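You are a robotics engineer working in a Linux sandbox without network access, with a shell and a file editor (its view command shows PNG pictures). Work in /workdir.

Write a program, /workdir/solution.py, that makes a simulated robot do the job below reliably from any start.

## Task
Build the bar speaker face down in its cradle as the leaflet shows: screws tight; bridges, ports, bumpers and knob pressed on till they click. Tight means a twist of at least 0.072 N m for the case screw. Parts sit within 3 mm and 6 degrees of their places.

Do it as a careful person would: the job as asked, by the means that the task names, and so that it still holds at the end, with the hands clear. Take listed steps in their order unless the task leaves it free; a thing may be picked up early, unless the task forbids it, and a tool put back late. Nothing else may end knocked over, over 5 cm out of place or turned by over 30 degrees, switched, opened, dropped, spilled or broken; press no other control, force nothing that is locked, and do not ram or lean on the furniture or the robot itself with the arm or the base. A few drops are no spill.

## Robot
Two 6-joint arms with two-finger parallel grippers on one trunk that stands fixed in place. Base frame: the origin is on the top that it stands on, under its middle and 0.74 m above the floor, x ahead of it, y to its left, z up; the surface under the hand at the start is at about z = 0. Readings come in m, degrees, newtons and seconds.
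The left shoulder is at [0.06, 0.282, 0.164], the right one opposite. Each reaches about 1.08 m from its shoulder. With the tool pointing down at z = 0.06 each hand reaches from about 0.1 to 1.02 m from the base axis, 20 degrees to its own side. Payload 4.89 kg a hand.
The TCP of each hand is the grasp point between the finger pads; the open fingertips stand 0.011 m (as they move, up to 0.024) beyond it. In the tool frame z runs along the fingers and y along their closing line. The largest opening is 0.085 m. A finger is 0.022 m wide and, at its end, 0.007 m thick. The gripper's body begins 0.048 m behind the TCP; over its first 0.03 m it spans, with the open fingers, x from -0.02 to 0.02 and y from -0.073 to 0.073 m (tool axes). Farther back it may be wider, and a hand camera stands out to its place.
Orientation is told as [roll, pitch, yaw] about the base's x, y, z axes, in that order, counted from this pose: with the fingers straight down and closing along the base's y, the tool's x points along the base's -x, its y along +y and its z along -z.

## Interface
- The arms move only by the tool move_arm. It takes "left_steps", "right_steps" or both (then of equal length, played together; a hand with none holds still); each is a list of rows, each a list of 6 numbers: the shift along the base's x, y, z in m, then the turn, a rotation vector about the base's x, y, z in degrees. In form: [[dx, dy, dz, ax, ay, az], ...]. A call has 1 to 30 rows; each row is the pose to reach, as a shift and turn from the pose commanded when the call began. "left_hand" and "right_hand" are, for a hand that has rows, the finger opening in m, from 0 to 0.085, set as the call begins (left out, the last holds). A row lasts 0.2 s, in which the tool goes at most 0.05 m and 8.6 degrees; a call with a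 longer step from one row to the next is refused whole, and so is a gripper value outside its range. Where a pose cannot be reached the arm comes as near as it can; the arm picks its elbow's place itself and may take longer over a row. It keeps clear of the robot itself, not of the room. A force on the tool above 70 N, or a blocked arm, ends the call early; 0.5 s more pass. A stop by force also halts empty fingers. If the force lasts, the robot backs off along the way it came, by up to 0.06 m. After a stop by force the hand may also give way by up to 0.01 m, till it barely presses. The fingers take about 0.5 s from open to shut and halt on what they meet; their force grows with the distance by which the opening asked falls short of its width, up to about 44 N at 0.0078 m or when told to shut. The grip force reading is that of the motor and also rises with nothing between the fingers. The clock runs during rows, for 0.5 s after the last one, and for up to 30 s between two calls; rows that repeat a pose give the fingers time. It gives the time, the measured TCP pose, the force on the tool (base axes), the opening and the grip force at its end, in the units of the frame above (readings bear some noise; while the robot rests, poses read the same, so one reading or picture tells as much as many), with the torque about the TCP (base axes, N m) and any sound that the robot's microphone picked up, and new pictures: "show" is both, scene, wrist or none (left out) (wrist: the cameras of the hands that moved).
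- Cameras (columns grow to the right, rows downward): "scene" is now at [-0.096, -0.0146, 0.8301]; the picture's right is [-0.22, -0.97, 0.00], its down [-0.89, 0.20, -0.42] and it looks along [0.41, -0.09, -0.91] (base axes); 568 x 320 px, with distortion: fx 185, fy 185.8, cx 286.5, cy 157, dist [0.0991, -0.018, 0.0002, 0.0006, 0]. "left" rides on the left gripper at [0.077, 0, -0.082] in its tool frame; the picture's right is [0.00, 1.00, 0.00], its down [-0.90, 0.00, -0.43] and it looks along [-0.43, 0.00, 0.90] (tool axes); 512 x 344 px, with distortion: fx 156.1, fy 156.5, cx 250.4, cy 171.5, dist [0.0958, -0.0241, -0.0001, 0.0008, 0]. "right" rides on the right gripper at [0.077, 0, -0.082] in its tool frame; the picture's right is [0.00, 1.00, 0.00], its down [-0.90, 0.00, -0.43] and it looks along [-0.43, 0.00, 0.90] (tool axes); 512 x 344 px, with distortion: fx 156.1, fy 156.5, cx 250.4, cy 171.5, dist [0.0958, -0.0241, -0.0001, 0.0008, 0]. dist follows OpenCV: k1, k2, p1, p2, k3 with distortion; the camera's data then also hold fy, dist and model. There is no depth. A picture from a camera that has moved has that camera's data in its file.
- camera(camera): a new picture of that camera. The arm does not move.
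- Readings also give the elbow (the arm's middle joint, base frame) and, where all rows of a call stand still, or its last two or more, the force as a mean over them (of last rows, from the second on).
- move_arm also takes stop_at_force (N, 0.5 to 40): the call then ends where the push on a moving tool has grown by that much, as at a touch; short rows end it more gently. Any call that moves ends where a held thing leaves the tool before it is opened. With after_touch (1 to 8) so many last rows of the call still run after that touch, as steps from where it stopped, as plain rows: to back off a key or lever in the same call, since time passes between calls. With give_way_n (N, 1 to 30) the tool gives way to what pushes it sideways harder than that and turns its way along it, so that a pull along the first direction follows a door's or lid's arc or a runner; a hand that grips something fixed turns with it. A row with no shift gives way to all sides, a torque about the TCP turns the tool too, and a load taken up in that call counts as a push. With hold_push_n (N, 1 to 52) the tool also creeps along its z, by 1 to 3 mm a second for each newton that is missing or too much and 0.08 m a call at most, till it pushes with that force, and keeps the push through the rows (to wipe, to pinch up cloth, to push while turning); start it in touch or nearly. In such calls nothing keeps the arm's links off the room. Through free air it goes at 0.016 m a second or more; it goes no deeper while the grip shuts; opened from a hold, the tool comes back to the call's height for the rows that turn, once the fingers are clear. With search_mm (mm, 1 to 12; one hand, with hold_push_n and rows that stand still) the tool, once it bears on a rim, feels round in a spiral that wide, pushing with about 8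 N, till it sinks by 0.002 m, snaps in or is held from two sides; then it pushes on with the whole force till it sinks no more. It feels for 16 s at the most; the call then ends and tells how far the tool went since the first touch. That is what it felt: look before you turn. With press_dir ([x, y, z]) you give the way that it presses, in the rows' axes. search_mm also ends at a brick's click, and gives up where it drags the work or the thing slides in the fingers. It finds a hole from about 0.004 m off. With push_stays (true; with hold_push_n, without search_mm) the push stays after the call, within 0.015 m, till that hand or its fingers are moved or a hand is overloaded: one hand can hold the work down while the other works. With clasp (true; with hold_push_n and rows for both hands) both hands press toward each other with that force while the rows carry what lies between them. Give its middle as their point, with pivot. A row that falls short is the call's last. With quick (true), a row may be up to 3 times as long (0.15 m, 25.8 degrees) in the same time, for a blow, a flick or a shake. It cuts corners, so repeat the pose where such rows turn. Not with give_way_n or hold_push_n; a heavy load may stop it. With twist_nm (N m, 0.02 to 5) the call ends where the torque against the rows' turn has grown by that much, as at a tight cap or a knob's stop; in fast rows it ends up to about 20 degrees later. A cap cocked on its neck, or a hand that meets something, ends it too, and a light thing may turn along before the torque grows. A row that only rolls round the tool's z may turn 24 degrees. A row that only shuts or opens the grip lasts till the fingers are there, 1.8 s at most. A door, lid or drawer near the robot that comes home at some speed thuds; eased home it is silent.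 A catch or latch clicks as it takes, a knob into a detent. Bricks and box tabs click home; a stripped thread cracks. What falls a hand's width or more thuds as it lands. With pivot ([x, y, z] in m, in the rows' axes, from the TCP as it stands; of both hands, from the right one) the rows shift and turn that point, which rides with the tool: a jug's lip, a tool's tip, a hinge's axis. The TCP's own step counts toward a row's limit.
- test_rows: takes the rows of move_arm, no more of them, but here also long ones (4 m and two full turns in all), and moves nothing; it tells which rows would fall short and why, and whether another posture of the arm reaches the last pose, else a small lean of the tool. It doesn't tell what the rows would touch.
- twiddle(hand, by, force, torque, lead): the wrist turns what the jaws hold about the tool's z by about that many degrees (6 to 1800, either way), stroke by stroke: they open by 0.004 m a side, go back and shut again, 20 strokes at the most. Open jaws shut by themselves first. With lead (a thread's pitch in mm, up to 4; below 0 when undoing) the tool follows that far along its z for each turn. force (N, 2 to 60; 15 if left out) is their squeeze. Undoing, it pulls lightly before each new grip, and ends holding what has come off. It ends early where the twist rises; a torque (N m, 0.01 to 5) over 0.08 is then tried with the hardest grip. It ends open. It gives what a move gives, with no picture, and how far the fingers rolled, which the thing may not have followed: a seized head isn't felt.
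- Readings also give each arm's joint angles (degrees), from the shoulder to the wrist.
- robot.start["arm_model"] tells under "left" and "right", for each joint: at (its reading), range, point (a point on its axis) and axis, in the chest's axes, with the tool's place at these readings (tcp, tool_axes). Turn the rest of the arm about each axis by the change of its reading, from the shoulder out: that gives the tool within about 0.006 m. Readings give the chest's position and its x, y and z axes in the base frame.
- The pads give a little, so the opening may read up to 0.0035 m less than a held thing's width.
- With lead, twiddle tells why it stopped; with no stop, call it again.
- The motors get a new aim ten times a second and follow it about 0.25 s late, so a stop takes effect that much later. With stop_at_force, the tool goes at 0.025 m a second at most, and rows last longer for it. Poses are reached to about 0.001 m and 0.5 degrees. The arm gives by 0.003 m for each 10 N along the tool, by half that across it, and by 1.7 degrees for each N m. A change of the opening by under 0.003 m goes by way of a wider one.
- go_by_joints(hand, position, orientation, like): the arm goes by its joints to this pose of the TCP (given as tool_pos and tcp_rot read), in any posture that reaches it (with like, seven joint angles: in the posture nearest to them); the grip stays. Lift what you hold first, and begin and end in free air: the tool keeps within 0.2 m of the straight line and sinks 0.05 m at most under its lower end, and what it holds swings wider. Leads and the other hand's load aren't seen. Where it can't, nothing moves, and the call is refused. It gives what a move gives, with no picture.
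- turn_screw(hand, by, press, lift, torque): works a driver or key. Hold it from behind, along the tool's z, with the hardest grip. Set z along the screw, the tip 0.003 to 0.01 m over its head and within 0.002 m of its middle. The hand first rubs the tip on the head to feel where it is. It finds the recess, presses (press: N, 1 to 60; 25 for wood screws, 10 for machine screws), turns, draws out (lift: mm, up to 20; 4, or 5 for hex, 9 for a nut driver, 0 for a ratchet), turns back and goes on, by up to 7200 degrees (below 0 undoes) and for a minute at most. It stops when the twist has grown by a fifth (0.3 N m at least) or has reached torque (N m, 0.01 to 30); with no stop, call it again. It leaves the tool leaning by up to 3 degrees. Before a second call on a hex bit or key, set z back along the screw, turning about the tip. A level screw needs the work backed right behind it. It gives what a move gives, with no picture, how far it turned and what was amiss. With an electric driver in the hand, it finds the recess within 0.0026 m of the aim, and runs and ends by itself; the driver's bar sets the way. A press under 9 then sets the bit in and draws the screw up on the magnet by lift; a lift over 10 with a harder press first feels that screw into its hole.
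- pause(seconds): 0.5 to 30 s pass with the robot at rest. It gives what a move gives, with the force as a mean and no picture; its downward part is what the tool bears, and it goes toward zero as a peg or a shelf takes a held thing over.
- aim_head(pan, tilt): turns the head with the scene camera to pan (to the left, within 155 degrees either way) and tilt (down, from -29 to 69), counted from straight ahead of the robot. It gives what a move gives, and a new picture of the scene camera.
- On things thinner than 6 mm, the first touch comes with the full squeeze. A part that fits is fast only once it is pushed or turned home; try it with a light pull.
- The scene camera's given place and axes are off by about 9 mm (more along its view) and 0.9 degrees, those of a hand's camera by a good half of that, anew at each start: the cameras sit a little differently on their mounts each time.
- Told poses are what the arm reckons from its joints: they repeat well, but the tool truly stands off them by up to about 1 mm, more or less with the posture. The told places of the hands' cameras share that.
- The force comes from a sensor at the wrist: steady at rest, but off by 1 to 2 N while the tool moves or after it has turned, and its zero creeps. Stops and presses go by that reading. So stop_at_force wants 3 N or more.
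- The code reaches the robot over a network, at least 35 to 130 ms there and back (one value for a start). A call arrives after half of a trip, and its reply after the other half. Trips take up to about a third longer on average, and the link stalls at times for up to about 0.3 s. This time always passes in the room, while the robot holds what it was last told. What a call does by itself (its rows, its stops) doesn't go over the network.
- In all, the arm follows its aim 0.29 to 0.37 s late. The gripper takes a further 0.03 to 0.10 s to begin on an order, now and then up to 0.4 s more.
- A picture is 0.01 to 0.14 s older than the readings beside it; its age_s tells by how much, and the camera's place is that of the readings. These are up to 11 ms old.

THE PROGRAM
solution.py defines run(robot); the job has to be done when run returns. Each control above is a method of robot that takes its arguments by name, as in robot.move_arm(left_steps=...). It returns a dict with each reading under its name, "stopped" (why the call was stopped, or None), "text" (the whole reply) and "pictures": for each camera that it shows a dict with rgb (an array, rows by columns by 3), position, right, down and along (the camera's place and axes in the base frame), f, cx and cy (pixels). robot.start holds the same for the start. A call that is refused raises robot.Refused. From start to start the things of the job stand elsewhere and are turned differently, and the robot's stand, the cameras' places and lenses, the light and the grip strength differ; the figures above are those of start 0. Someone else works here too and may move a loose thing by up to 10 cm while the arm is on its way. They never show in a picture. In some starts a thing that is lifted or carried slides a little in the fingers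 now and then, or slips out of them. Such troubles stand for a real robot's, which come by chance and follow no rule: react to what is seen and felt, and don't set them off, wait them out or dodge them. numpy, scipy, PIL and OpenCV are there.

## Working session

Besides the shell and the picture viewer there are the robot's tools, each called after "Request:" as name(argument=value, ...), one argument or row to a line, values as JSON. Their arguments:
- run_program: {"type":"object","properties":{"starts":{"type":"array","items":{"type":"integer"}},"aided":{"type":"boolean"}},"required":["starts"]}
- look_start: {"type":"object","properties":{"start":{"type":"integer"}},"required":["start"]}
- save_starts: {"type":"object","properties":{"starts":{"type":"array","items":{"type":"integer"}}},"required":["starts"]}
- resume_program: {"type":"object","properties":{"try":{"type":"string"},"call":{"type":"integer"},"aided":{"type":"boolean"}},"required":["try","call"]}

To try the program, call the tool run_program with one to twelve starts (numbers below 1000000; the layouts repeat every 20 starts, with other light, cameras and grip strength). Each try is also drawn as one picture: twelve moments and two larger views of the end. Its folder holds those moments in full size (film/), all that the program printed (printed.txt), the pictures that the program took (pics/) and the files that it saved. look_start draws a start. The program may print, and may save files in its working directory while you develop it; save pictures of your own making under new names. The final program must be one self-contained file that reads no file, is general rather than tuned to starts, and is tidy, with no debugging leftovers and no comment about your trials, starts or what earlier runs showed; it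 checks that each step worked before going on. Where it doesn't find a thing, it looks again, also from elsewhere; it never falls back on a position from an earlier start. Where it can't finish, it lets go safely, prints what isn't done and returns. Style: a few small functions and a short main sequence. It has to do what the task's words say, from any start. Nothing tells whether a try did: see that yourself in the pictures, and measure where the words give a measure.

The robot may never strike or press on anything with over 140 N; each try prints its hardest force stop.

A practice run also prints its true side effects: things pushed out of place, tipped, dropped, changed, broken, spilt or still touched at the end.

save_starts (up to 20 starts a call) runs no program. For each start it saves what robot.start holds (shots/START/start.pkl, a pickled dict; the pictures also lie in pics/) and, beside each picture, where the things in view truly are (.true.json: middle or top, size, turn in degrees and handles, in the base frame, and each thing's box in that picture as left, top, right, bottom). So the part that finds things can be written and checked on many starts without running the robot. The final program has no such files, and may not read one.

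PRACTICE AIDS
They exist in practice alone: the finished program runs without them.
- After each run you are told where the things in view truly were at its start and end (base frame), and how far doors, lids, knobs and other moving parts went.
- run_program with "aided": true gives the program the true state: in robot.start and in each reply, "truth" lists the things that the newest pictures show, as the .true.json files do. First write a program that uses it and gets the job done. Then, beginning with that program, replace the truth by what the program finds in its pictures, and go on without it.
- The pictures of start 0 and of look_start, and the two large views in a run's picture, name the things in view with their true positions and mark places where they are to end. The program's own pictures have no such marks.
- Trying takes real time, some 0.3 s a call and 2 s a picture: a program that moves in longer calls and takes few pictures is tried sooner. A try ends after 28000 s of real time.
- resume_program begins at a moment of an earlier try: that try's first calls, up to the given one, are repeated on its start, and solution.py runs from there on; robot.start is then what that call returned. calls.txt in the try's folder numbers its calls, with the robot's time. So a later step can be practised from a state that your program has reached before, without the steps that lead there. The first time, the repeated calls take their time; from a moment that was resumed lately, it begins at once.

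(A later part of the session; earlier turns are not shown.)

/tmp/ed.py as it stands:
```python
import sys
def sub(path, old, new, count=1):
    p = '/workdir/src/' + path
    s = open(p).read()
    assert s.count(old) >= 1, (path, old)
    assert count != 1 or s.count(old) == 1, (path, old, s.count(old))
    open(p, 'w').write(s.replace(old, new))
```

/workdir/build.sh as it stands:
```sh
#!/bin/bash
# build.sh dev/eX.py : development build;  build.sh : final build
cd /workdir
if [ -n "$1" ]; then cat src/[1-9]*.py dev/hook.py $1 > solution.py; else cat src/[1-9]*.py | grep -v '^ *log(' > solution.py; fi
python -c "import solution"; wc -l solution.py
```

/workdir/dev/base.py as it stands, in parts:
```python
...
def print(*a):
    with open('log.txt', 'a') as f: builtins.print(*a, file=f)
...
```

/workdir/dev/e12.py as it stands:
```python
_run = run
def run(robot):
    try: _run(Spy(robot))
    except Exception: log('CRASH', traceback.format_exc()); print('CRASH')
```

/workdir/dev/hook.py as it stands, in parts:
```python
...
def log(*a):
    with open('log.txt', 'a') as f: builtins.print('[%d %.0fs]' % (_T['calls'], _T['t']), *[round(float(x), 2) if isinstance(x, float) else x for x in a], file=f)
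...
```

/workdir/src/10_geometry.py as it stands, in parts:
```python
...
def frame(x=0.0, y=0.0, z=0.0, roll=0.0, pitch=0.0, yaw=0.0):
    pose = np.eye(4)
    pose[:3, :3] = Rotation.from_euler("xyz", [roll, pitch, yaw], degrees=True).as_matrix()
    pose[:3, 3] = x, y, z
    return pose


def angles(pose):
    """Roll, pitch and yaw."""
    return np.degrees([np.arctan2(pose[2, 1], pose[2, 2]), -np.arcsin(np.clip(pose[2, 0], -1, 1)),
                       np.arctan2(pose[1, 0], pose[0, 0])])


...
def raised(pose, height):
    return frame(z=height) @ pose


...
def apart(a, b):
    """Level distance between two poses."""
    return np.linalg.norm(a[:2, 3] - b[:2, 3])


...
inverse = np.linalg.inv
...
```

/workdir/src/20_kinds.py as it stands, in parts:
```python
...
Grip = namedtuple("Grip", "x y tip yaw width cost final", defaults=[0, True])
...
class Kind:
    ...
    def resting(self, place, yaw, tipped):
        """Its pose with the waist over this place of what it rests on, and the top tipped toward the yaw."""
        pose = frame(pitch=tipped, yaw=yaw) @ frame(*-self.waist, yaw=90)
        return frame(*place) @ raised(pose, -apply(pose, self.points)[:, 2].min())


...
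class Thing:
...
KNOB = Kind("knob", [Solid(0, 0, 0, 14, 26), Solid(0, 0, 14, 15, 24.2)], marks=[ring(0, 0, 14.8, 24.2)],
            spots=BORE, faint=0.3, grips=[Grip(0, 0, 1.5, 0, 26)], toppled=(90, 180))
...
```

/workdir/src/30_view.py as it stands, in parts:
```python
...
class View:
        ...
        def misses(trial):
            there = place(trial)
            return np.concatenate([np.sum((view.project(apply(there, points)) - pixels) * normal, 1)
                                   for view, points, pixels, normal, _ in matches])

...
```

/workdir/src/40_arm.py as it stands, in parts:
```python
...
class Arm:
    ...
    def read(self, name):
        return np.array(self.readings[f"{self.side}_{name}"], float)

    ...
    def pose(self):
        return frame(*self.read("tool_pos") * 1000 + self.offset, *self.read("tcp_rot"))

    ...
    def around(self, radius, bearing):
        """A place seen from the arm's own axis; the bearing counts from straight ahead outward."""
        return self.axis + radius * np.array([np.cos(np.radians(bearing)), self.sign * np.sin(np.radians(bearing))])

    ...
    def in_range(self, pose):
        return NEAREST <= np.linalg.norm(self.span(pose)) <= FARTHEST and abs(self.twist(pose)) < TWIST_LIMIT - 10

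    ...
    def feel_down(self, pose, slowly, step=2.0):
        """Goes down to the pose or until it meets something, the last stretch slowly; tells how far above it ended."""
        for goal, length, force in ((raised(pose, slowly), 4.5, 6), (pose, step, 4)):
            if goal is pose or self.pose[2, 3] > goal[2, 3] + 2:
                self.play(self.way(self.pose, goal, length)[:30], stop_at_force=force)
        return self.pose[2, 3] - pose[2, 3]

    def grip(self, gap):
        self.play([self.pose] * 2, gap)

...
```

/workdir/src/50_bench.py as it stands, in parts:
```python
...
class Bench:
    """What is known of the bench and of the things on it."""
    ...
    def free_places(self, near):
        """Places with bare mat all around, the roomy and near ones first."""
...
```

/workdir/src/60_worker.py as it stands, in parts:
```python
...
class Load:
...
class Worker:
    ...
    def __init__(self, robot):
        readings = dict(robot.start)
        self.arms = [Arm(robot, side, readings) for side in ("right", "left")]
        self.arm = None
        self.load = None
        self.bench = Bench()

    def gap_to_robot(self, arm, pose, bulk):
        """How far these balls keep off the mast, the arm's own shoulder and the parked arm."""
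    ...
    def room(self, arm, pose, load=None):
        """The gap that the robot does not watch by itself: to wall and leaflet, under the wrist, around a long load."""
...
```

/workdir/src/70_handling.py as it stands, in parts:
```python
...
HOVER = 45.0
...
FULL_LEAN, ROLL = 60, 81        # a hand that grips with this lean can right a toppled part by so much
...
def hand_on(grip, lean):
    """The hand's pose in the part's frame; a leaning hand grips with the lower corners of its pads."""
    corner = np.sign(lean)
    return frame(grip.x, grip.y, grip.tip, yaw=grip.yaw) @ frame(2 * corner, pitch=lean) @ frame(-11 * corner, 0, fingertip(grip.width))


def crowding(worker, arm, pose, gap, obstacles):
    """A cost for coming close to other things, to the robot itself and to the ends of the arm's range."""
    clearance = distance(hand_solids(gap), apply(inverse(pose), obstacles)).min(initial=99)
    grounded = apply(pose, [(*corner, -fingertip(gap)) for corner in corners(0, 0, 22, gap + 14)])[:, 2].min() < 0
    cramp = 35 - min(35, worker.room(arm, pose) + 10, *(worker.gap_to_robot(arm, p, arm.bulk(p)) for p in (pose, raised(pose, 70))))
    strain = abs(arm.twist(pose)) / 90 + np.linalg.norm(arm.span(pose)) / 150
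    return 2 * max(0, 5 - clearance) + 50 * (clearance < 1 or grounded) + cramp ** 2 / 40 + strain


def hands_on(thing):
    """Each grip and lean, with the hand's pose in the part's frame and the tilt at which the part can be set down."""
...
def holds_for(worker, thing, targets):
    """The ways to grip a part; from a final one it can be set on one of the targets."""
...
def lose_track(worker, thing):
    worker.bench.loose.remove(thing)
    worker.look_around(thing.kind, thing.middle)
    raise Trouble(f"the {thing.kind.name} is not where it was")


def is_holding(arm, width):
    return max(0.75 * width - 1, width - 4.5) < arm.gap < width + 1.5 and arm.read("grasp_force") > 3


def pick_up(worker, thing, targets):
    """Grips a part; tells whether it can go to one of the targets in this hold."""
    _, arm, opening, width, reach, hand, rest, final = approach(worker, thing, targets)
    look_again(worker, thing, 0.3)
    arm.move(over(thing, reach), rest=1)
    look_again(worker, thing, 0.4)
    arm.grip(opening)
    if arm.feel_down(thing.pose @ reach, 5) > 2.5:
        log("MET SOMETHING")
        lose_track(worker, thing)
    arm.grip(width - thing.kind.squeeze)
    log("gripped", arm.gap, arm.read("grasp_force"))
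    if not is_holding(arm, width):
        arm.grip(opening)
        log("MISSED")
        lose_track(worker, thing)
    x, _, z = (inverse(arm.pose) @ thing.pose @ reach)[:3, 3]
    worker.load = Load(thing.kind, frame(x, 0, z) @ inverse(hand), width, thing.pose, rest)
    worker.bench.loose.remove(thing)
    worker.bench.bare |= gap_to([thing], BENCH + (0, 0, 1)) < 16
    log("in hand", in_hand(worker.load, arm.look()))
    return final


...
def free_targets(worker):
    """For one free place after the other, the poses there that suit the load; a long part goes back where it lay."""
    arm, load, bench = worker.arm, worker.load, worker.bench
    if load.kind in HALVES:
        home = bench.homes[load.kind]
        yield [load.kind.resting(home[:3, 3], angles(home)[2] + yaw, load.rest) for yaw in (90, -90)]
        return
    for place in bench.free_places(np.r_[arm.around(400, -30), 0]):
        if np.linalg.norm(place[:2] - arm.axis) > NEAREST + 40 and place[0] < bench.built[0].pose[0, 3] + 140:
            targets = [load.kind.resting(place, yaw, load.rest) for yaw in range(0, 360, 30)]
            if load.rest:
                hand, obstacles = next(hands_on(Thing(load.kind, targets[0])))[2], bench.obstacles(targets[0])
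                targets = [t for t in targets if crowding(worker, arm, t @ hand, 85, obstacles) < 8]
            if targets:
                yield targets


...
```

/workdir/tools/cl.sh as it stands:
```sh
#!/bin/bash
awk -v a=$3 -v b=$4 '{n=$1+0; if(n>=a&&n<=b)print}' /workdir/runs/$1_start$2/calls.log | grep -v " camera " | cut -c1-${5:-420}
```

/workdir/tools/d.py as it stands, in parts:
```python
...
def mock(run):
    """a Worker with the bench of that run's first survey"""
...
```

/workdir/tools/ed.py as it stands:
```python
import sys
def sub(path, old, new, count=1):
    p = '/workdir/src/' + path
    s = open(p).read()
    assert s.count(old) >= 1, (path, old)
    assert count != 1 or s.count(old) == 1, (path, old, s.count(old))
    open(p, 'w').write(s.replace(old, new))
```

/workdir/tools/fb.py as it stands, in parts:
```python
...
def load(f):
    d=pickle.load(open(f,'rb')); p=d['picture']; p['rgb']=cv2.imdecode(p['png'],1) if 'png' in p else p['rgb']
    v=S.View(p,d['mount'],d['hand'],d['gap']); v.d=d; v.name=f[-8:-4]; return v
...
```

```bash
cd /workdir && cat tools/d.py; cat dev/hook.py; ls runs/029_start119 | head -30; sed -n 1,70p src/30_view*.py | tail -52
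```

```text
"""offline helpers: load the library from src and saved views"""
import sys, glob, pickle, os, re, time
import numpy as np, cv2
np.set_printoptions(precision=2, suppress=True, linewidth=200)
def lib(pattern='[1-9]*'):
    for f in sorted(glob.glob('/workdir/src/%s.py' % pattern)):
        exec(compile(open(f).read(), f, 'exec'), globals())
log = lambda *a: None
lib()
def load(f, mount=None):
    d = pickle.load(open(f, 'rb')); p = dict(d['picture']); p['rgb'] = cv2.imdecode(p.pop('png'), 1)
    m = d['mount'] if mount is None else mount
    v = View(p, m if abs(m[0, 3]) > 30 else CAMERA @ m, d['hand'], d['gap'])
    v.side, v.truth, v.tag, v.name, v.file = d['side'], d['truth'], d['tag'], os.path.basename(f)[:-4], f
    return v
def views(run, tag='', side=None):
    vs = [load(f) for f in sorted(glob.glob('/workdir/runs/%s/v*.pkl' % run))]
    return [v for v in vs if re.search(tag, v.tag) and side in (None, v.side)]
def mont(ims, cols, out, names=None, scale=1, gam=1):
    ims = [np.clip(i, 0, 255).astype(np.uint8) for i in ims]
    ims = [np.dstack([i]*3) if i.ndim == 2 else i for i in ims]
    if scale != 1: ims = [cv2.resize(i, None, fx=scale, fy=scale, interpolation=cv2.INTER_CUBIC if scale > 1 else cv2.INTER_AREA) for i in ims]
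    H = max(i.shape[0] for i in ims); W = max(i.shape[1] for i in ims)
    ims = [np.pad((255*(i/255.)**gam).astype(np.uint8), ((0, H-i.shape[0]), (0, W-i.shape[1]), (0, 0))) for i in ims]
    if names is not None:
        for i, n in zip(ims, names): cv2.putText(i, str(n), (3, 12), 0, 0.4, (255, 255, 0), 1)
    while len(ims) % cols: ims.append(np.zeros_like(ims[0]))
    cv2.imwrite('/workdir/v/' + out + '.png', np.vstack([np.hstack(ims[i:i+cols]) for i in range(0, len(ims), cols)])[..., ::-1])
S8 = [0, 1, 2, 3, 4, 5, 6, 7, 9, 12, 14, 19]
def draw(v, items, scale=2, crop=None, others=(), gam=0.8):
    """items: (shape, pose)"""
    im = cv2.resize((255*(np.clip(v.rgb, 0, 255)/255)**gam).astype(np.uint8), None, fx=scale, fy=scale, interpolation=cv2.INTER_CUBIC)
    for shape, pose in items:
        p, o = seen_edges(shape, pose, v, others)
        for u in (v.project(apply(pose, p)) + 0.5) * scale - 0.5:
            cv2.circle(im, tuple((u*16).round().astype(int)), 12, (255, 0, 0), -1, cv2.LINE_AA, 4)
    if crop is not None:
        c, r = crop; u = ((v.project(np.array(c, float))) * scale).round().astype(int); r = int(r * scale)
        u = np.clip(u, 0, [im.shape[1], im.shape[0]])
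        im = np.pad(im, ((r, r), (r, r), (0, 0)))[u[1]:u[1]+2*r, u[0]:u[0]+2*r]
    return np.ascontiguousarray(im[::-1, ::-1])
S10 = [0, 1, 22, 3, 4, 5, 6, 7, 8, 9]
def cviews(s, tag='', side=None):
    cal = pickle.load(open('/workdir/dev/cal10.pkl', 'rb'))
    return [load(v.file, cal[s, v.side][0]) for v in views('010_start%d' % s, tag, side)]
def oldview(name, run='004_start0'):
    p = pickle.load(open('/workdir/runs/%s/%s.pkl' % (run, name), 'rb'))
    cal = pickle.load(open('/workdir/dev/cal10.pkl', 'rb'))
    v = View(p, cal[0, p['cam']][0], np.eye(4), 85)
    ref = views('010_start0', 'first', p['cam'])[0]
    v.hand = v.told @ inverse(ref.told) @ ref.hand; v.name = name
    return v
def truths(s): return pickle.load(open('/workdir/runs/010_start%d/things.pk' % s, 'rb'))

def mock(run):
    """a Worker with the bench of that run's first survey"""
    class R: start = {}
    w = Worker(R); vs = views(run); n = int(re.search(r'\[(\d+) \d+s\] =====', open('/workdir/runs/%s/log.txt' % run).read()).group(1))
    vs = [v for v in vs if int(v.name[1:]) <= n]
    mounts = {v.side: inverse(v.hand) @ v.pose for v in vs}
    for v in vs: v.pose = v.hand @ mounts[v.side]
    c = fit_level(CRADLE, find_cradle(vs[:1]), vs[:10], (12, 8, 5, 3, 1.5)).pose
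    w.bench.built = [Thing(CRADLE, turned(c, 180 * (c[0, 1] < 0)))]
    vs = [v for v in vs if v.eye[2] > 240]
    w.bench.find_bounds(vs); w.bench.take_in(vs); w.arm = w.arms[1]; w.views = vs
    return w


# ======================= development only =======================
import pickle, builtins, time, traceback, sys
_T = dict(n=0, calls=0, t=0.0, truth=[], tag='')
def log(*a):
    with open('log.txt', 'a') as f: builtins.print('[%d %.0fs]' % (_T['calls'], _T['t']), *[round(float(x), 2) if isinstance(x, float) else x for x in a], file=f)
np.set_printoptions(precision=2, suppress=True, linewidth=200, legacy='1.25')
class Spy:
    def __init__(s, robot):
        s._r = robot; s.start = robot.start; s.Refused = robot.Refused
        s.last = dict(robot.start)
    def __getattr__(s, name):
        f = getattr(s._r, name)
        def call(**kw):
            r = f(**kw)
            _T['calls'] += 1; _T['t'] = r.get('t', _T['t'])
            if name == 'camera' and r.get('truth'): _T['truth'] = r['truth']
            if name == 'camera': _T['pic'] = r['pictures'][kw['camera']]
            side = 'left' if ('left_steps' in kw or kw.get('hand') == 'left' or kw.get('camera') == 'left') else 'right'
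            if name == 'pause': side = _T.get('side', side)
            _T['side'] = side
            o = 'left' if side == 'right' else 'right'
            txt = '|'.join(l for l in r['text'].split('\n') if not l.startswith((o + '_', 'chest', 'head', 't:', side + '_elbow', side + '_joint', side + ' joints', o + ' joints')))
            for a, b in [(side + '_', ''), ('tool_pos: ', ''), ('tcp_rot: ', ''), ('wrist_force: ', 'F'), ('moment: ', 'M'), ('finger_gap: ', 'gap'), ('grasp_force: ', 'G'), (', ', ','), ("the force on the tool changed by as much as was asked; the commanded pose now lies on the row's line,as far along as the tool got", 'TOUCH')]: txt = txt.replace(a, b)
            fr = sys._getframe(1); names = []
            while fr and len(names) < 5: names.append(fr.f_code.co_name); fr = fr.f_back
            names = [n for n in names if n not in ('play', 'follow', 'move', 'wrapped', '_look')][:2]
            with open('calls.log', 'a') as g:
                builtins.print(_T['calls'], '%.1f' % _T['t'], side[0], name.replace('move_arm', ''), '<'.join(names), {k.replace(side + '_', ''): (len(v) if k.endswith('steps') else (round(v, 4) if isinstance(v, float) else v)) for k, v in kw.items() if k != 'camera'} or '', txt, file=g)
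            return r
        return call
_look0 = Arm.look
def _look(self):
    v = _look0(self)
    v.name = 'v%04d' % _T['calls']
    d = dict(_T['pic']); d['png'] = cv2.imencode('.png', d.pop('rgb'))[1]
    pickle.dump(dict(picture=d, mount=self.mount, hand=v.hand, gap=v.gap, side=self.side, truth=_T['truth'], tag=_T['tag'] or sys._getframe(1).f_code.co_name), open(v.name + '.pkl', 'wb'))
    return v
Arm.look = _look
_KINDS = {k.name: k for k in [CRADLE, LEAFLET, SCREW] + HALVES + SMALL_PARTS}
_insist = insist
def insist(worker, step, seat, *a):
    b = worker.bench; pk = lambda ts: [(t.kind.name, t.pose) for t in ts if t.sure]
    pickle.dump(dict(built=pk(b.built), loose=pk(b.loose), tall=pk(b.tall), wall=b.wall, homes={k.name: p for k, p in b.homes.items()}, on_mat=np.packbits(b.on_mat), bare=np.packbits(b.bare), arm=worker.arm.side,
        arms=[(x.mount, x.offset) for x in worker.arms], step=[i for i, s in enumerate(_STEPS) if s is seat][0], fn=step.__name__), open('state_%d.pk' % _T['calls'], 'wb'))
    return _insist(worker, step, seat, *a)
_STEPS = list(STEPS)
def restore(worker, path):
    d = pickle.load(open(path, 'rb')); b = worker.bench; up = lambda ts: [Thing(_KINDS[n], p) for n, p in ts]
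    b.built, b.loose, b.tall, b.wall = up(d['built']), up(d['loose']), up(d['tall']), d['wall']
    b.on_mat, b.bare = (np.unpackbits(d[k])[:b.bare.size].reshape(b.bare.shape) > 0 for k in ('on_mat', 'bare'))
    for x, (m, o) in zip(worker.arms, d['arms']): x.mount, x.offset = m, o
    b.homes = {_KINDS[n]: p for n, p in d.get("homes", {}).items()}
    worker.arm = [x for x in worker.arms if x.side == d['arm']][0]
    _T['calls'] = int(path.split('_')[-1][:-3])
    return d
_identify = Bench.identify
def identify(b, kind, place, views):
    pk = lambda ts: [(t.kind.name, t.pose) for t in ts if t.sure]
    pickle.dump(dict(known=pk(b.known), kind=kind.name, place=place, views=[v.name for v in views]), open('ident_%d.pk' % _T['calls'], 'wb'))
    near = [t for t in _T['truth'] if 'centre' in t and np.linalg.norm(np.array(t['centre']) * 1000 - place) < 30]
    if near: log('TRUE', [(t['name'], (np.array(t['centre']) * 1000).round(), t['tilt']) for t in near])
    return _identify(b, kind, place, views)
Bench.identify = identify
calls.log
calls.txt
film
film.png
ident_150.pk
ident_195.pk
ident_228.pk
ident_264.pk
ident_310.pk
ident_349.pk
ident_402.pk
ident_434.pk
log.txt
pics
printed.txt
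solution.py
v0010.pkl
v0013.pkl
v0016.pkl
v0019.pkl
v0022.pkl
v0025.pkl
v0028.pkl
v0030.pkl
v0032.pkl
v0034.pkl
v0036.pkl
v0039.pkl
v0042.pkl
v0045.pkl

def sample(image, pixels):
    pixels = np.asarray(pixels, np.float32)
    flat = pixels.reshape(len(pixels), -1, 2)
    values = cv2.remap(image, flat, None, cv2.INTER_CUBIC, borderMode=cv2.BORDER_REPLICATE)
    return values.reshape(pixels.shape[:-1] + image.shape[2:])


class View:
    """A picture of a hand camera, with where that camera and its hand were."""

    def __init__(self, picture, mount, hand, gap):
        self.rgb = np.asarray(picture["rgb"], np.float32)
        self.focus = np.array([picture["f"], picture["fy"]])
        self.centre = np.array([picture["cx"], picture["cy"]])
        self.distortion = np.array(picture["dist"], float)
        self.pose, self.hand, self.gap = hand @ mount, hand, gap

    @property
    def eye(self):
        return self.pose[:3, 3]

    def project(self, points):
        local = (points - self.eye) @ self.pose[:3, :3]
        depth = np.maximum(local[..., 2], 1e-3)
        x, y = local[..., 0] / depth, local[..., 1] / depth
        k1, k2, p1, p2, k3 = self.distortion
        r = np.minimum(x * x + y * y, 3.5)
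        gain = 1 + r * (k1 + r * (k2 + r * k3)) + 2 * np.clip(p1 * y + p2 * x, -0.1, 0.1)
        return np.clip(np.stack([x * gain + p2 * r, y * gain + p1 * r], -1) * self.focus + self.centre, -3e3, 3e3)

    def on_level(self, pixels, z):
        """Where the rays of these pixels meet the height z."""
        flat = cv2.undistortPointsIter((np.reshape(pixels, (-1, 1, 2)) - self.centre) / self.focus, np.eye(3),
                                       self.distortion, None, None, (cv2.TERM_CRITERIA_COUNT, 20, 0))[:, 0]
        rays = np.c_[flat, np.ones(len(flat))] @ self.pose[:3, :3].T
        return self.eye + rays * (z - self.eye[2]) / np.minimum(rays[:, 2:], -0.01)

    def filled_by(self, solids, pose):
        mask = np.zeros(self.rgb.shape[:2], np.uint8)
        for solid in solids:
            pixels = self.project(apply(pose, skeleton([solid])))
            cv2.fillConvexPoly(mask, cv2.convexHull(np.int32(pixels.round())), 1)
        return mask > 0

    @cached_property
    def clear(self):
        """The part of the picture that is off its rim and not covered by the gripper."""
        rows, columns = np.indices(self.rgb.shape[:2])
        inner = np.hypot(columns - self.centre[0], rows - self.centre[1]) < 1.62 * self.focus[0]
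        mask = np.uint8(inner & ~self.filled_by(gripper_solids(self.gap), self.hand))
        return cv2.erode(mask, np.ones((5, 5)), borderValue=0) > 0
```

```bash
cd /workdir/tools && cat > t7.py <<'EOF'
from d import *
w = mock('029_start119')
for t in w.bench.loose: t.sure = True
w.bench.loose = [t for t in w.bench.loose if t.kind is not KNOB]
th = Thing(KNOB, KNOB.resting((408, 346, 0), 0, 180))
hs = sorted(holds_for(w, th, []), key=lambda h: h.cost)
for h in hs[:3]: print(h.cost, h.arm.side, h.rest, angles(th.pose @ h.reach))
h = hs[0]; arm = w.arm = h.arm
w.load = load_ = Load(KNOB, inverse(h.hand), h.width, th.pose, h.rest)
n = 0
for targets in free_targets(w):
    n += 1
    if n < 4:
        for t in targets:
            p = t @ h.hand
            print(t[:3, 3], angles(p), p[:3, 3], arm.in_range(p), w.room(arm, p), w.room(arm, raised(p, HOVER)))
print(n)
EOF
python t7.py
```

```text
34.75667028239678 left 99 [ -0.  60. 105.]
35.04063653796163 left 99 [-0. 60. 90.]
35.292225015151985 left 99 [-0. 60. 75.]
0
```

```bash
cd /workdir/tools && cat >> t7.py <<'EOF'
bench = w.bench
for place in bench.free_places(np.r_[arm.around(400, -30), 0])[:40:8]:
    targets = [KNOB.resting(place, yaw, 99) for yaw in range(0, 360, 30)]
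    hand, obstacles = next(hands_on(Thing(KNOB, targets[0])))[2], bench.obstacles(targets[0])
    print(place, angles(targets[0] @ hand), np.array([crowding(w, arm, t @ hand, 85, obstacles) for t in targets]), np.array([w.room(arm, t @ hand) for t in targets]))
EOF
python t7.py
```

```text
34.75667028239678 left 99 [ -0.  60. 105.]
35.04063653796163 left 99 [-0. 60. 90.]
35.292225015151985 left 99 [-0. 60. 75.]
0
[304. 300.   0.] [ 0. 69.  0.] [ 88.54  84.67  86.94  87.67 225.3  389.17 862.82 214.76 107.92  98.23 108.7  128.7 ] [  -3.06   -3.06   -3.06   -3.06   -3.06  -33.63 -150.64  -47.98   -3.06   -3.06   -3.06  -15.06]
[352. 372.   0.] [ 0. 69.  0.] [ 91.11  23.16  22.89  91.2  114.   456.2  935.64 344.09  83.1   89.11  92.53 105.15] [  -3.06   -3.06   -3.06   -3.06   -3.06   -3.06 -160.95  -91.86   -3.06   -3.06   -3.06  -15.27]
[400. 444.   0.] [ 0. 69.  0.] [ 23.77  23.52  23.35  22.95  22.36 151.56 691.45 396.25 208.24  27.26  51.1   23.8 ] [  -3.06   -3.06   -3.06   -3.06   -3.06   -3.06 -141.13  -99.16  -65.58   -3.06  -18.44   -3.06]
[592. 276.   0.] [ 0. 69.  0.] [787.55 465.66  56.36  24.01 108.66 407.33 455.46 429.43 120.79 157.   180.27 526.92] [-143.77 -110.71  -20.39   -3.06  -12.67  -91.36  -99.41  -91.31  -19.94  -52.94  -39.94 -110.71]
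[616. 276.   0.] [ 0. 69.  0.] [1010.49  643.08  125.39   24.18   54.    352.14  453.2   413.98  125.29  239.25  203.87  718.21] [-167.77 -134.71  -44.39   -3.06  -19.74  -92.12  -99.41  -91.9   -24.9   -55.7   -44.39 -134.71]
```

```bash
cd /workdir && tools/cl.sh 029 119 404 411 260; tools/cl.sh 029 119 152 160 260; cat runs/029_start119/printed.txt | tail -5
```

```text
404 546.0 l  travel<<genexpr> {'steps': 17, 'hand': 0.076} [0.3691,0.4102,0.125]|[-0.4,60.0,120.4]|F[-7.1,5.6,4.7]|mean force: [-7.58,5.52,4.9]|M[-0.01,-0.19,0.53]|gap0.076|G0.0
406 547.6 l  pick_up<run21 {'steps': 4} [0.4032,0.352,0.0665]|[0.3,60.1,120.5]|F[-8.0,5.9,5.0]|M[0.0,-0.22,0.63]|gap0.076|G0.0
408 549.0 l  grip<pick_up {'steps': 2, 'hand': 0.04} [0.4032,0.3521,0.0665]|[0.2,60.1,120.5]|F[-8.0,5.9,4.8]|mean force: [-8.13,5.86,4.82]|M[-0.03,-0.24,0.62]|gap0.04|G0.1
409 551.5 l  feel_down<pick_up {'steps': 9, 'stop_at_force': 6} [0.4013,0.3562,0.0277]|[0.3,60.2,121.0]|F[0.2,-0.3,0.2]|M[0.02,0.02,0.02]|gap0.04|G0.0
410 552.9 l  feel_down<pick_up {'steps': 3, 'stop_at_force': 4} [0.4015,0.3556,0.025]|[0.2,60.2,121.0]|F[0.0,0.3,-0.3]|M[-0.05,-0.02,-0.02]|gap0.04|G0.1|left hand out of reach,approached as far as the arm can: row 3 (row 3: the arm would meet the robot's body;
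411 552.9 l test_rows <genexpr><can_follow {'steps': 19} every row is in reach
152 210.7 l  travel<<genexpr> {'steps': 16, 'hand': 0.076} [0.3872,0.42,0.125]|[-0.2,59.9,105.3]|F[-4.0,2.7,0.1]|mean force: [-4.16,2.97,0.44]|M[-0.24,-0.31,0.43]|gap0.0764|G0.1
154 212.1 l  pick_up<run21 {'steps': 3} [0.4036,0.3611,0.0674]|[-0.1,59.8,105.7]|F[-3.7,3.3,0.3]|M[-0.24,-0.28,0.36]|gap0.076|G0.1
156 213.5 l  grip<pick_up {'steps': 2, 'hand': 0.04} [0.4036,0.3612,0.0673]|[-0.1,59.8,105.8]|F[-3.7,3.6,0.4]|mean force: [-3.79,3.55,0.33]|M[-0.26,-0.28,0.35]|gap0.04|G0.0
157 216.0 l  feel_down<pick_up {'steps': 9, 'stop_at_force': 6} [0.4051,0.3583,0.0271]|[0.1,60.0,105.8]|F[-0.1,-0.5,0.3]|M[0.05,0.01,0.06]|gap0.04|G0.0
158 217.4 l  feel_down<pick_up {'steps': 3, 'stop_at_force': 4} [0.4042,0.3584,0.0221]|[0.1,59.9,105.8]|F[0.6,0.4,-0.5]|M[-0.08,0.01,-0.11]|gap0.04|G0.1
159 219.3 l  grip<pick_up {'steps': 2, 'hand': 0.019} [0.4043,0.3576,0.022]|[0.2,60.4,106.0]|F[0.3,0.6,-0.6]|mean force: [0.3,0.58,-0.17]|M[-0.16,0.01,-0.1]|gap0.0252|G16.7
```

View /workdir/runs/029_start119/film.png

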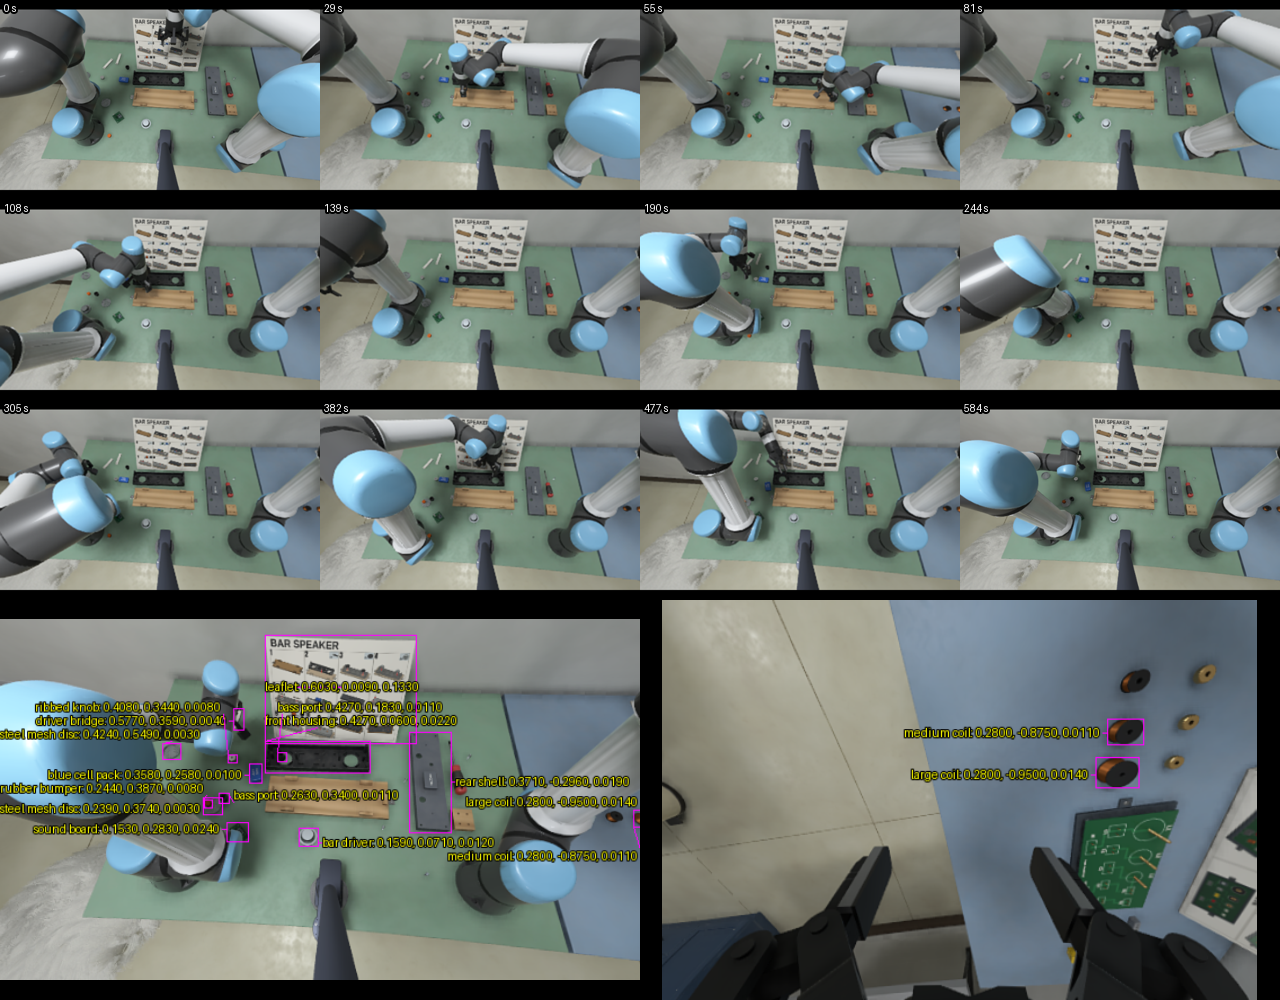

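```bash
cd /workdir/tools && cat > p.py <<'EOF'
from ed import sub
sub('70_handling.py', '''            targets = [load.kind.resting(place, yaw, load.rest) for yaw in range(0, 360, 30)]
            if load.rest:
                hand, obstacles = next(hands_on(Thing(load.kind, targets[0])))[2], bench.obstacles(targets[0])
                targets = [t for t in targets if crowding(worker, arm, t @ hand, 85, obstacles) < 8]
            if targets:
                yield targets
''', '''            yaws = range(0, 360, 30)
            if load.rest:
                hand, obstacles = hand_on(Grip(0, 0, 1, 0, 0), FULL_LEAN), bench.obstacles(frame(*place))
                yaws = [yaw for yaw in yaws if crowding(worker, arm, frame(*place, yaw=yaw) @ hand, 85, obstacles) < 8]
            if yaws:
                yield [load.kind.resting(place, yaw, load.rest) for yaw in yaws]
''')
EOF
python p.py; python t7.py 2>&1 | head -20 | cut -c1-150; cd ..; ls runs | sed 's/_start.*//' | uniq -c | tail -14 | tr '\n' ' '; grep -h "LOST" runs/02[0-5]*/log.txt runs/01[5-9]*/log.txt | cut -c1-120
```

```text
34.75667028239678 left 99 [ -0.  60. 105.]
35.04063653796163 left 99 [-0. 60. 90.]
35.292225015151985 left 99 [-0. 60. 75.]
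[393.09 396.    15.03] [  0. -21.   0.] [388.76 396.    32.88] False 111.5253060838296 111.5253060838296
[394.01 392.54  15.03] [  0. -21.  30.] [390.26 390.38  32.88] True 103.84332567635494 103.84332567635494
[396.54 390.01  15.03] [ -0. -21.  60.] [394.38 386.26  32.88] True 89.99984345778518 96.8792301467301
[400.   389.09  15.03] [ -0. -21.  90.] [400.   384.76  32.88] True 81.03730368208079 92.07990560104001
[403.46 390.01  15.03] [  0. -21. 120.] [405.62 386.26  32.88] True 53.06979537892494 62.66314549971355
[400.   402.91  15.03] [ -0. -21. -90.] [400.   407.24  32.88] True 148.8062618992642 172.7280016953374
[417.09 396.    15.03] [  0. -21.   0.] [412.76 396.    32.88] True 111.15612618341936 111.15612618341936
[418.01 392.54  15.03] [  0. -21.  30.] [414.26 390.38  32.88] True 93.54918490778357 97.41974166718914
[420.54 390.01  15.03] [ -0. -21.  60.] [418.38 386.26  32.88] True 89.63066355737493 89.63066355737493
[424.   389.09  15.03] [ -0. -21.  90.] [424.   384.76  32.88] True 57.39493946629403 72.87276098135936
[427.46 390.01  15.03] [  0. -21. 120.] [429.62 386.26  32.88] True 48.38957376562732 52.70061547851469
[424.   402.91  15.03] [ -0. -21. -90.] [424.   407.24  32.88] True 148.8062618992642 172.3588217949271
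[418.01 399.46  15.03] [ -0. -21. -30.] [414.26 401.62  32.88] True 124.51237398718717 124.51237398718717
[369.09 396.    15.03] [  0. -21.   0.] [364.76 396.    32.88] False 114.66199379680722 131.24831389906814
[370.01 392.54  15.03] [  0. -21.  30.] [366.26 390.38  32.88] False 110.89770902329519 112.59954869129626
[372.54 390.01  15.03] [ -0. -21.  60.] [370.38 386.26  32.88] True 97.58905846645234 104.80909357470927
[376.   389.09  15.03] [ -0. -21.  90.] [376.   384.76  32.88] True 104.6796678978676 105.03446405994913
      1 016       6 017       3 018       1 019       1 020       4 021       1 022       1 023       1 024       8 025       4 026       2 027       2 028       4 029 [424 669s] LOST cell pack [400.66 228.27  72.6 ] 30.4
[161 227s] LOST mesh disc [323.66 193.98 125.1 ] 47.1
[183 261s] LOST mesh disc [380.48 155.63 124.7 ] 49.6
[226 313s] LOST driver [270.38 223.53 125.8 ] 28.8
[393 545s] LOST cell pack [357.78 338.53 124.3 ] 30.4
[145 200s] LOST mesh disc [319.9  254.66 124.6 ] 49.6
[765 1331s] LOST bumper [338.2   48.76 128.6 ] 13.3
[1059 1585s] LOST knob [384.6  351.76 127.6 ] 19.7
[1080 1606s] LOST knob [368.5  342.26 127.3 ] 18.8
[1267 1840s] LOST knob [280.3   22.26  87.2 ] 18.8
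[8 219s] 2 9 [2.0, 42.1, 54.7, ('LOST', 122.0)]
[91 322s] 2 9 [3.6, 41.7, 53.6, ('LOST', 121.0)]
[133 373s] 0.7 3 [1.1, 7.6, 53.6, (53.6, -18.3, 0), (53.6, -18.3, 0), ('LOST', 122.0)]
```

```bash
cd /workdir; for d in runs/01[5-9]* runs/02[0-5]*; do if [ -f $d/log.txt ]; then echo "$d holds=$(grep -c '] hold ' $d/log.txt) lost=$(grep -c LOST $d/log.txt) gone=$(grep -c 'not where' $d/log.txt) $(tail -1 $d/printed.txt | cut -c1-60)"; fi; done | grep -v "holds=[0-9] "
```

```text
runs/018_start0 holds=16 lost=0 gone=1 Stopped because a part slipped out of the right hand. Not do
runs/018_start13 holds=12 lost=0 gone=0 Stopped because a part slipped out of the right hand. Not do
runs/018_start5 holds=18 lost=0 gone=3 Stopped because the screw was missed. Not done: screw, screw
runs/021_start0 holds=14 lost=1 gone=1 Stopped because the cell pack is not where it was. Not done:
runs/021_start2 holds=25 lost=0 gone=0 The speaker is built.
runs/021_start5 holds=28 lost=0 gone=1 The speaker is built.
runs/021_start7 holds=13 lost=0 gone=1 Stopped because the driver is not where it was. Not done: dr
runs/025_start100 holds=21 lost=0 gone=1 The speaker is built.
runs/025_start101 holds=20 lost=0 gone=0 The speaker is built.
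runs/025_start104 holds=10 lost=1 gone=1 Stopped because the driver is not where it was. Not done: dr
runs/025_start106 holds=19 lost=0 gone=0 The speaker is built.
runs/025_start107 holds=28 lost=3 gone=2 The speaker is built.
runs/025_start108 holds=25 lost=0 gone=1 The speaker is built.
runs/025_start109 holds=31 lost=5 gone=2 Stopped because no knob was found. Not done: knob.
```

```bash
cd /workdir/tools && cat > p.py <<'EOF'
from ed import sub
sub('60_worker.py', '''        self.load = None
        self.bench = Bench()
''', '''        self.load = None
        self.misses = []        # poses of the hand at which a grip has failed
        self.bench = Bench()
''')
sub('70_handling.py', '''    return 2 * max(0, 5 - clearance) + 50 * (clearance < 1 or grounded) + cramp ** 2 / 40 + strain
''', '''    misses = sum(apart(pose, miss) < 20 and pose[:3, 1] @ miss[:3, 1] > 0.9 for miss in worker.misses)
    return 2 * max(0, 5 - clearance) + 50 * (clearance < 1 or grounded) + cramp ** 2 / 40 + strain + 25 * misses
''')
sub('70_handling.py', '''"""A cost for coming close to other things, to the robot itself and to the ends of the arm's range."""''',
 '''"""A cost for coming close to other things, to the robot itself, to the ends of the arm's range and to a miss."""''')
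sub('70_handling.py', '''    if arm.feel_down(thing.pose @ reach, 5) > 2.5:
        log("MET SOMETHING")
        lose_track(worker, thing)
    arm.grip(width - thing.kind.squeeze)
    log("gripped", arm.gap, arm.read("grasp_force"))
    if not is_holding(arm, width):
        arm.grip(opening)
        log("MISSED")
        lose_track(worker, thing)
''', '''    is_down = arm.feel_down(thing.pose @ reach, 5) < 2.5
    if is_down:
        arm.grip(width - thing.kind.squeeze)
    log("gripped" if is_down else "MET SOMETHING", arm.gap, arm.read("grasp_force"))
    if not is_down or not is_holding(arm, width):
        arm.grip(opening)
        log("MISSED")
        worker.misses.append(arm.pose)
        lose_track(worker, thing)
''')
EOF
python p.py; cd ..; ./build.sh dev/e12.py
```

```text
1705 solution.py
```

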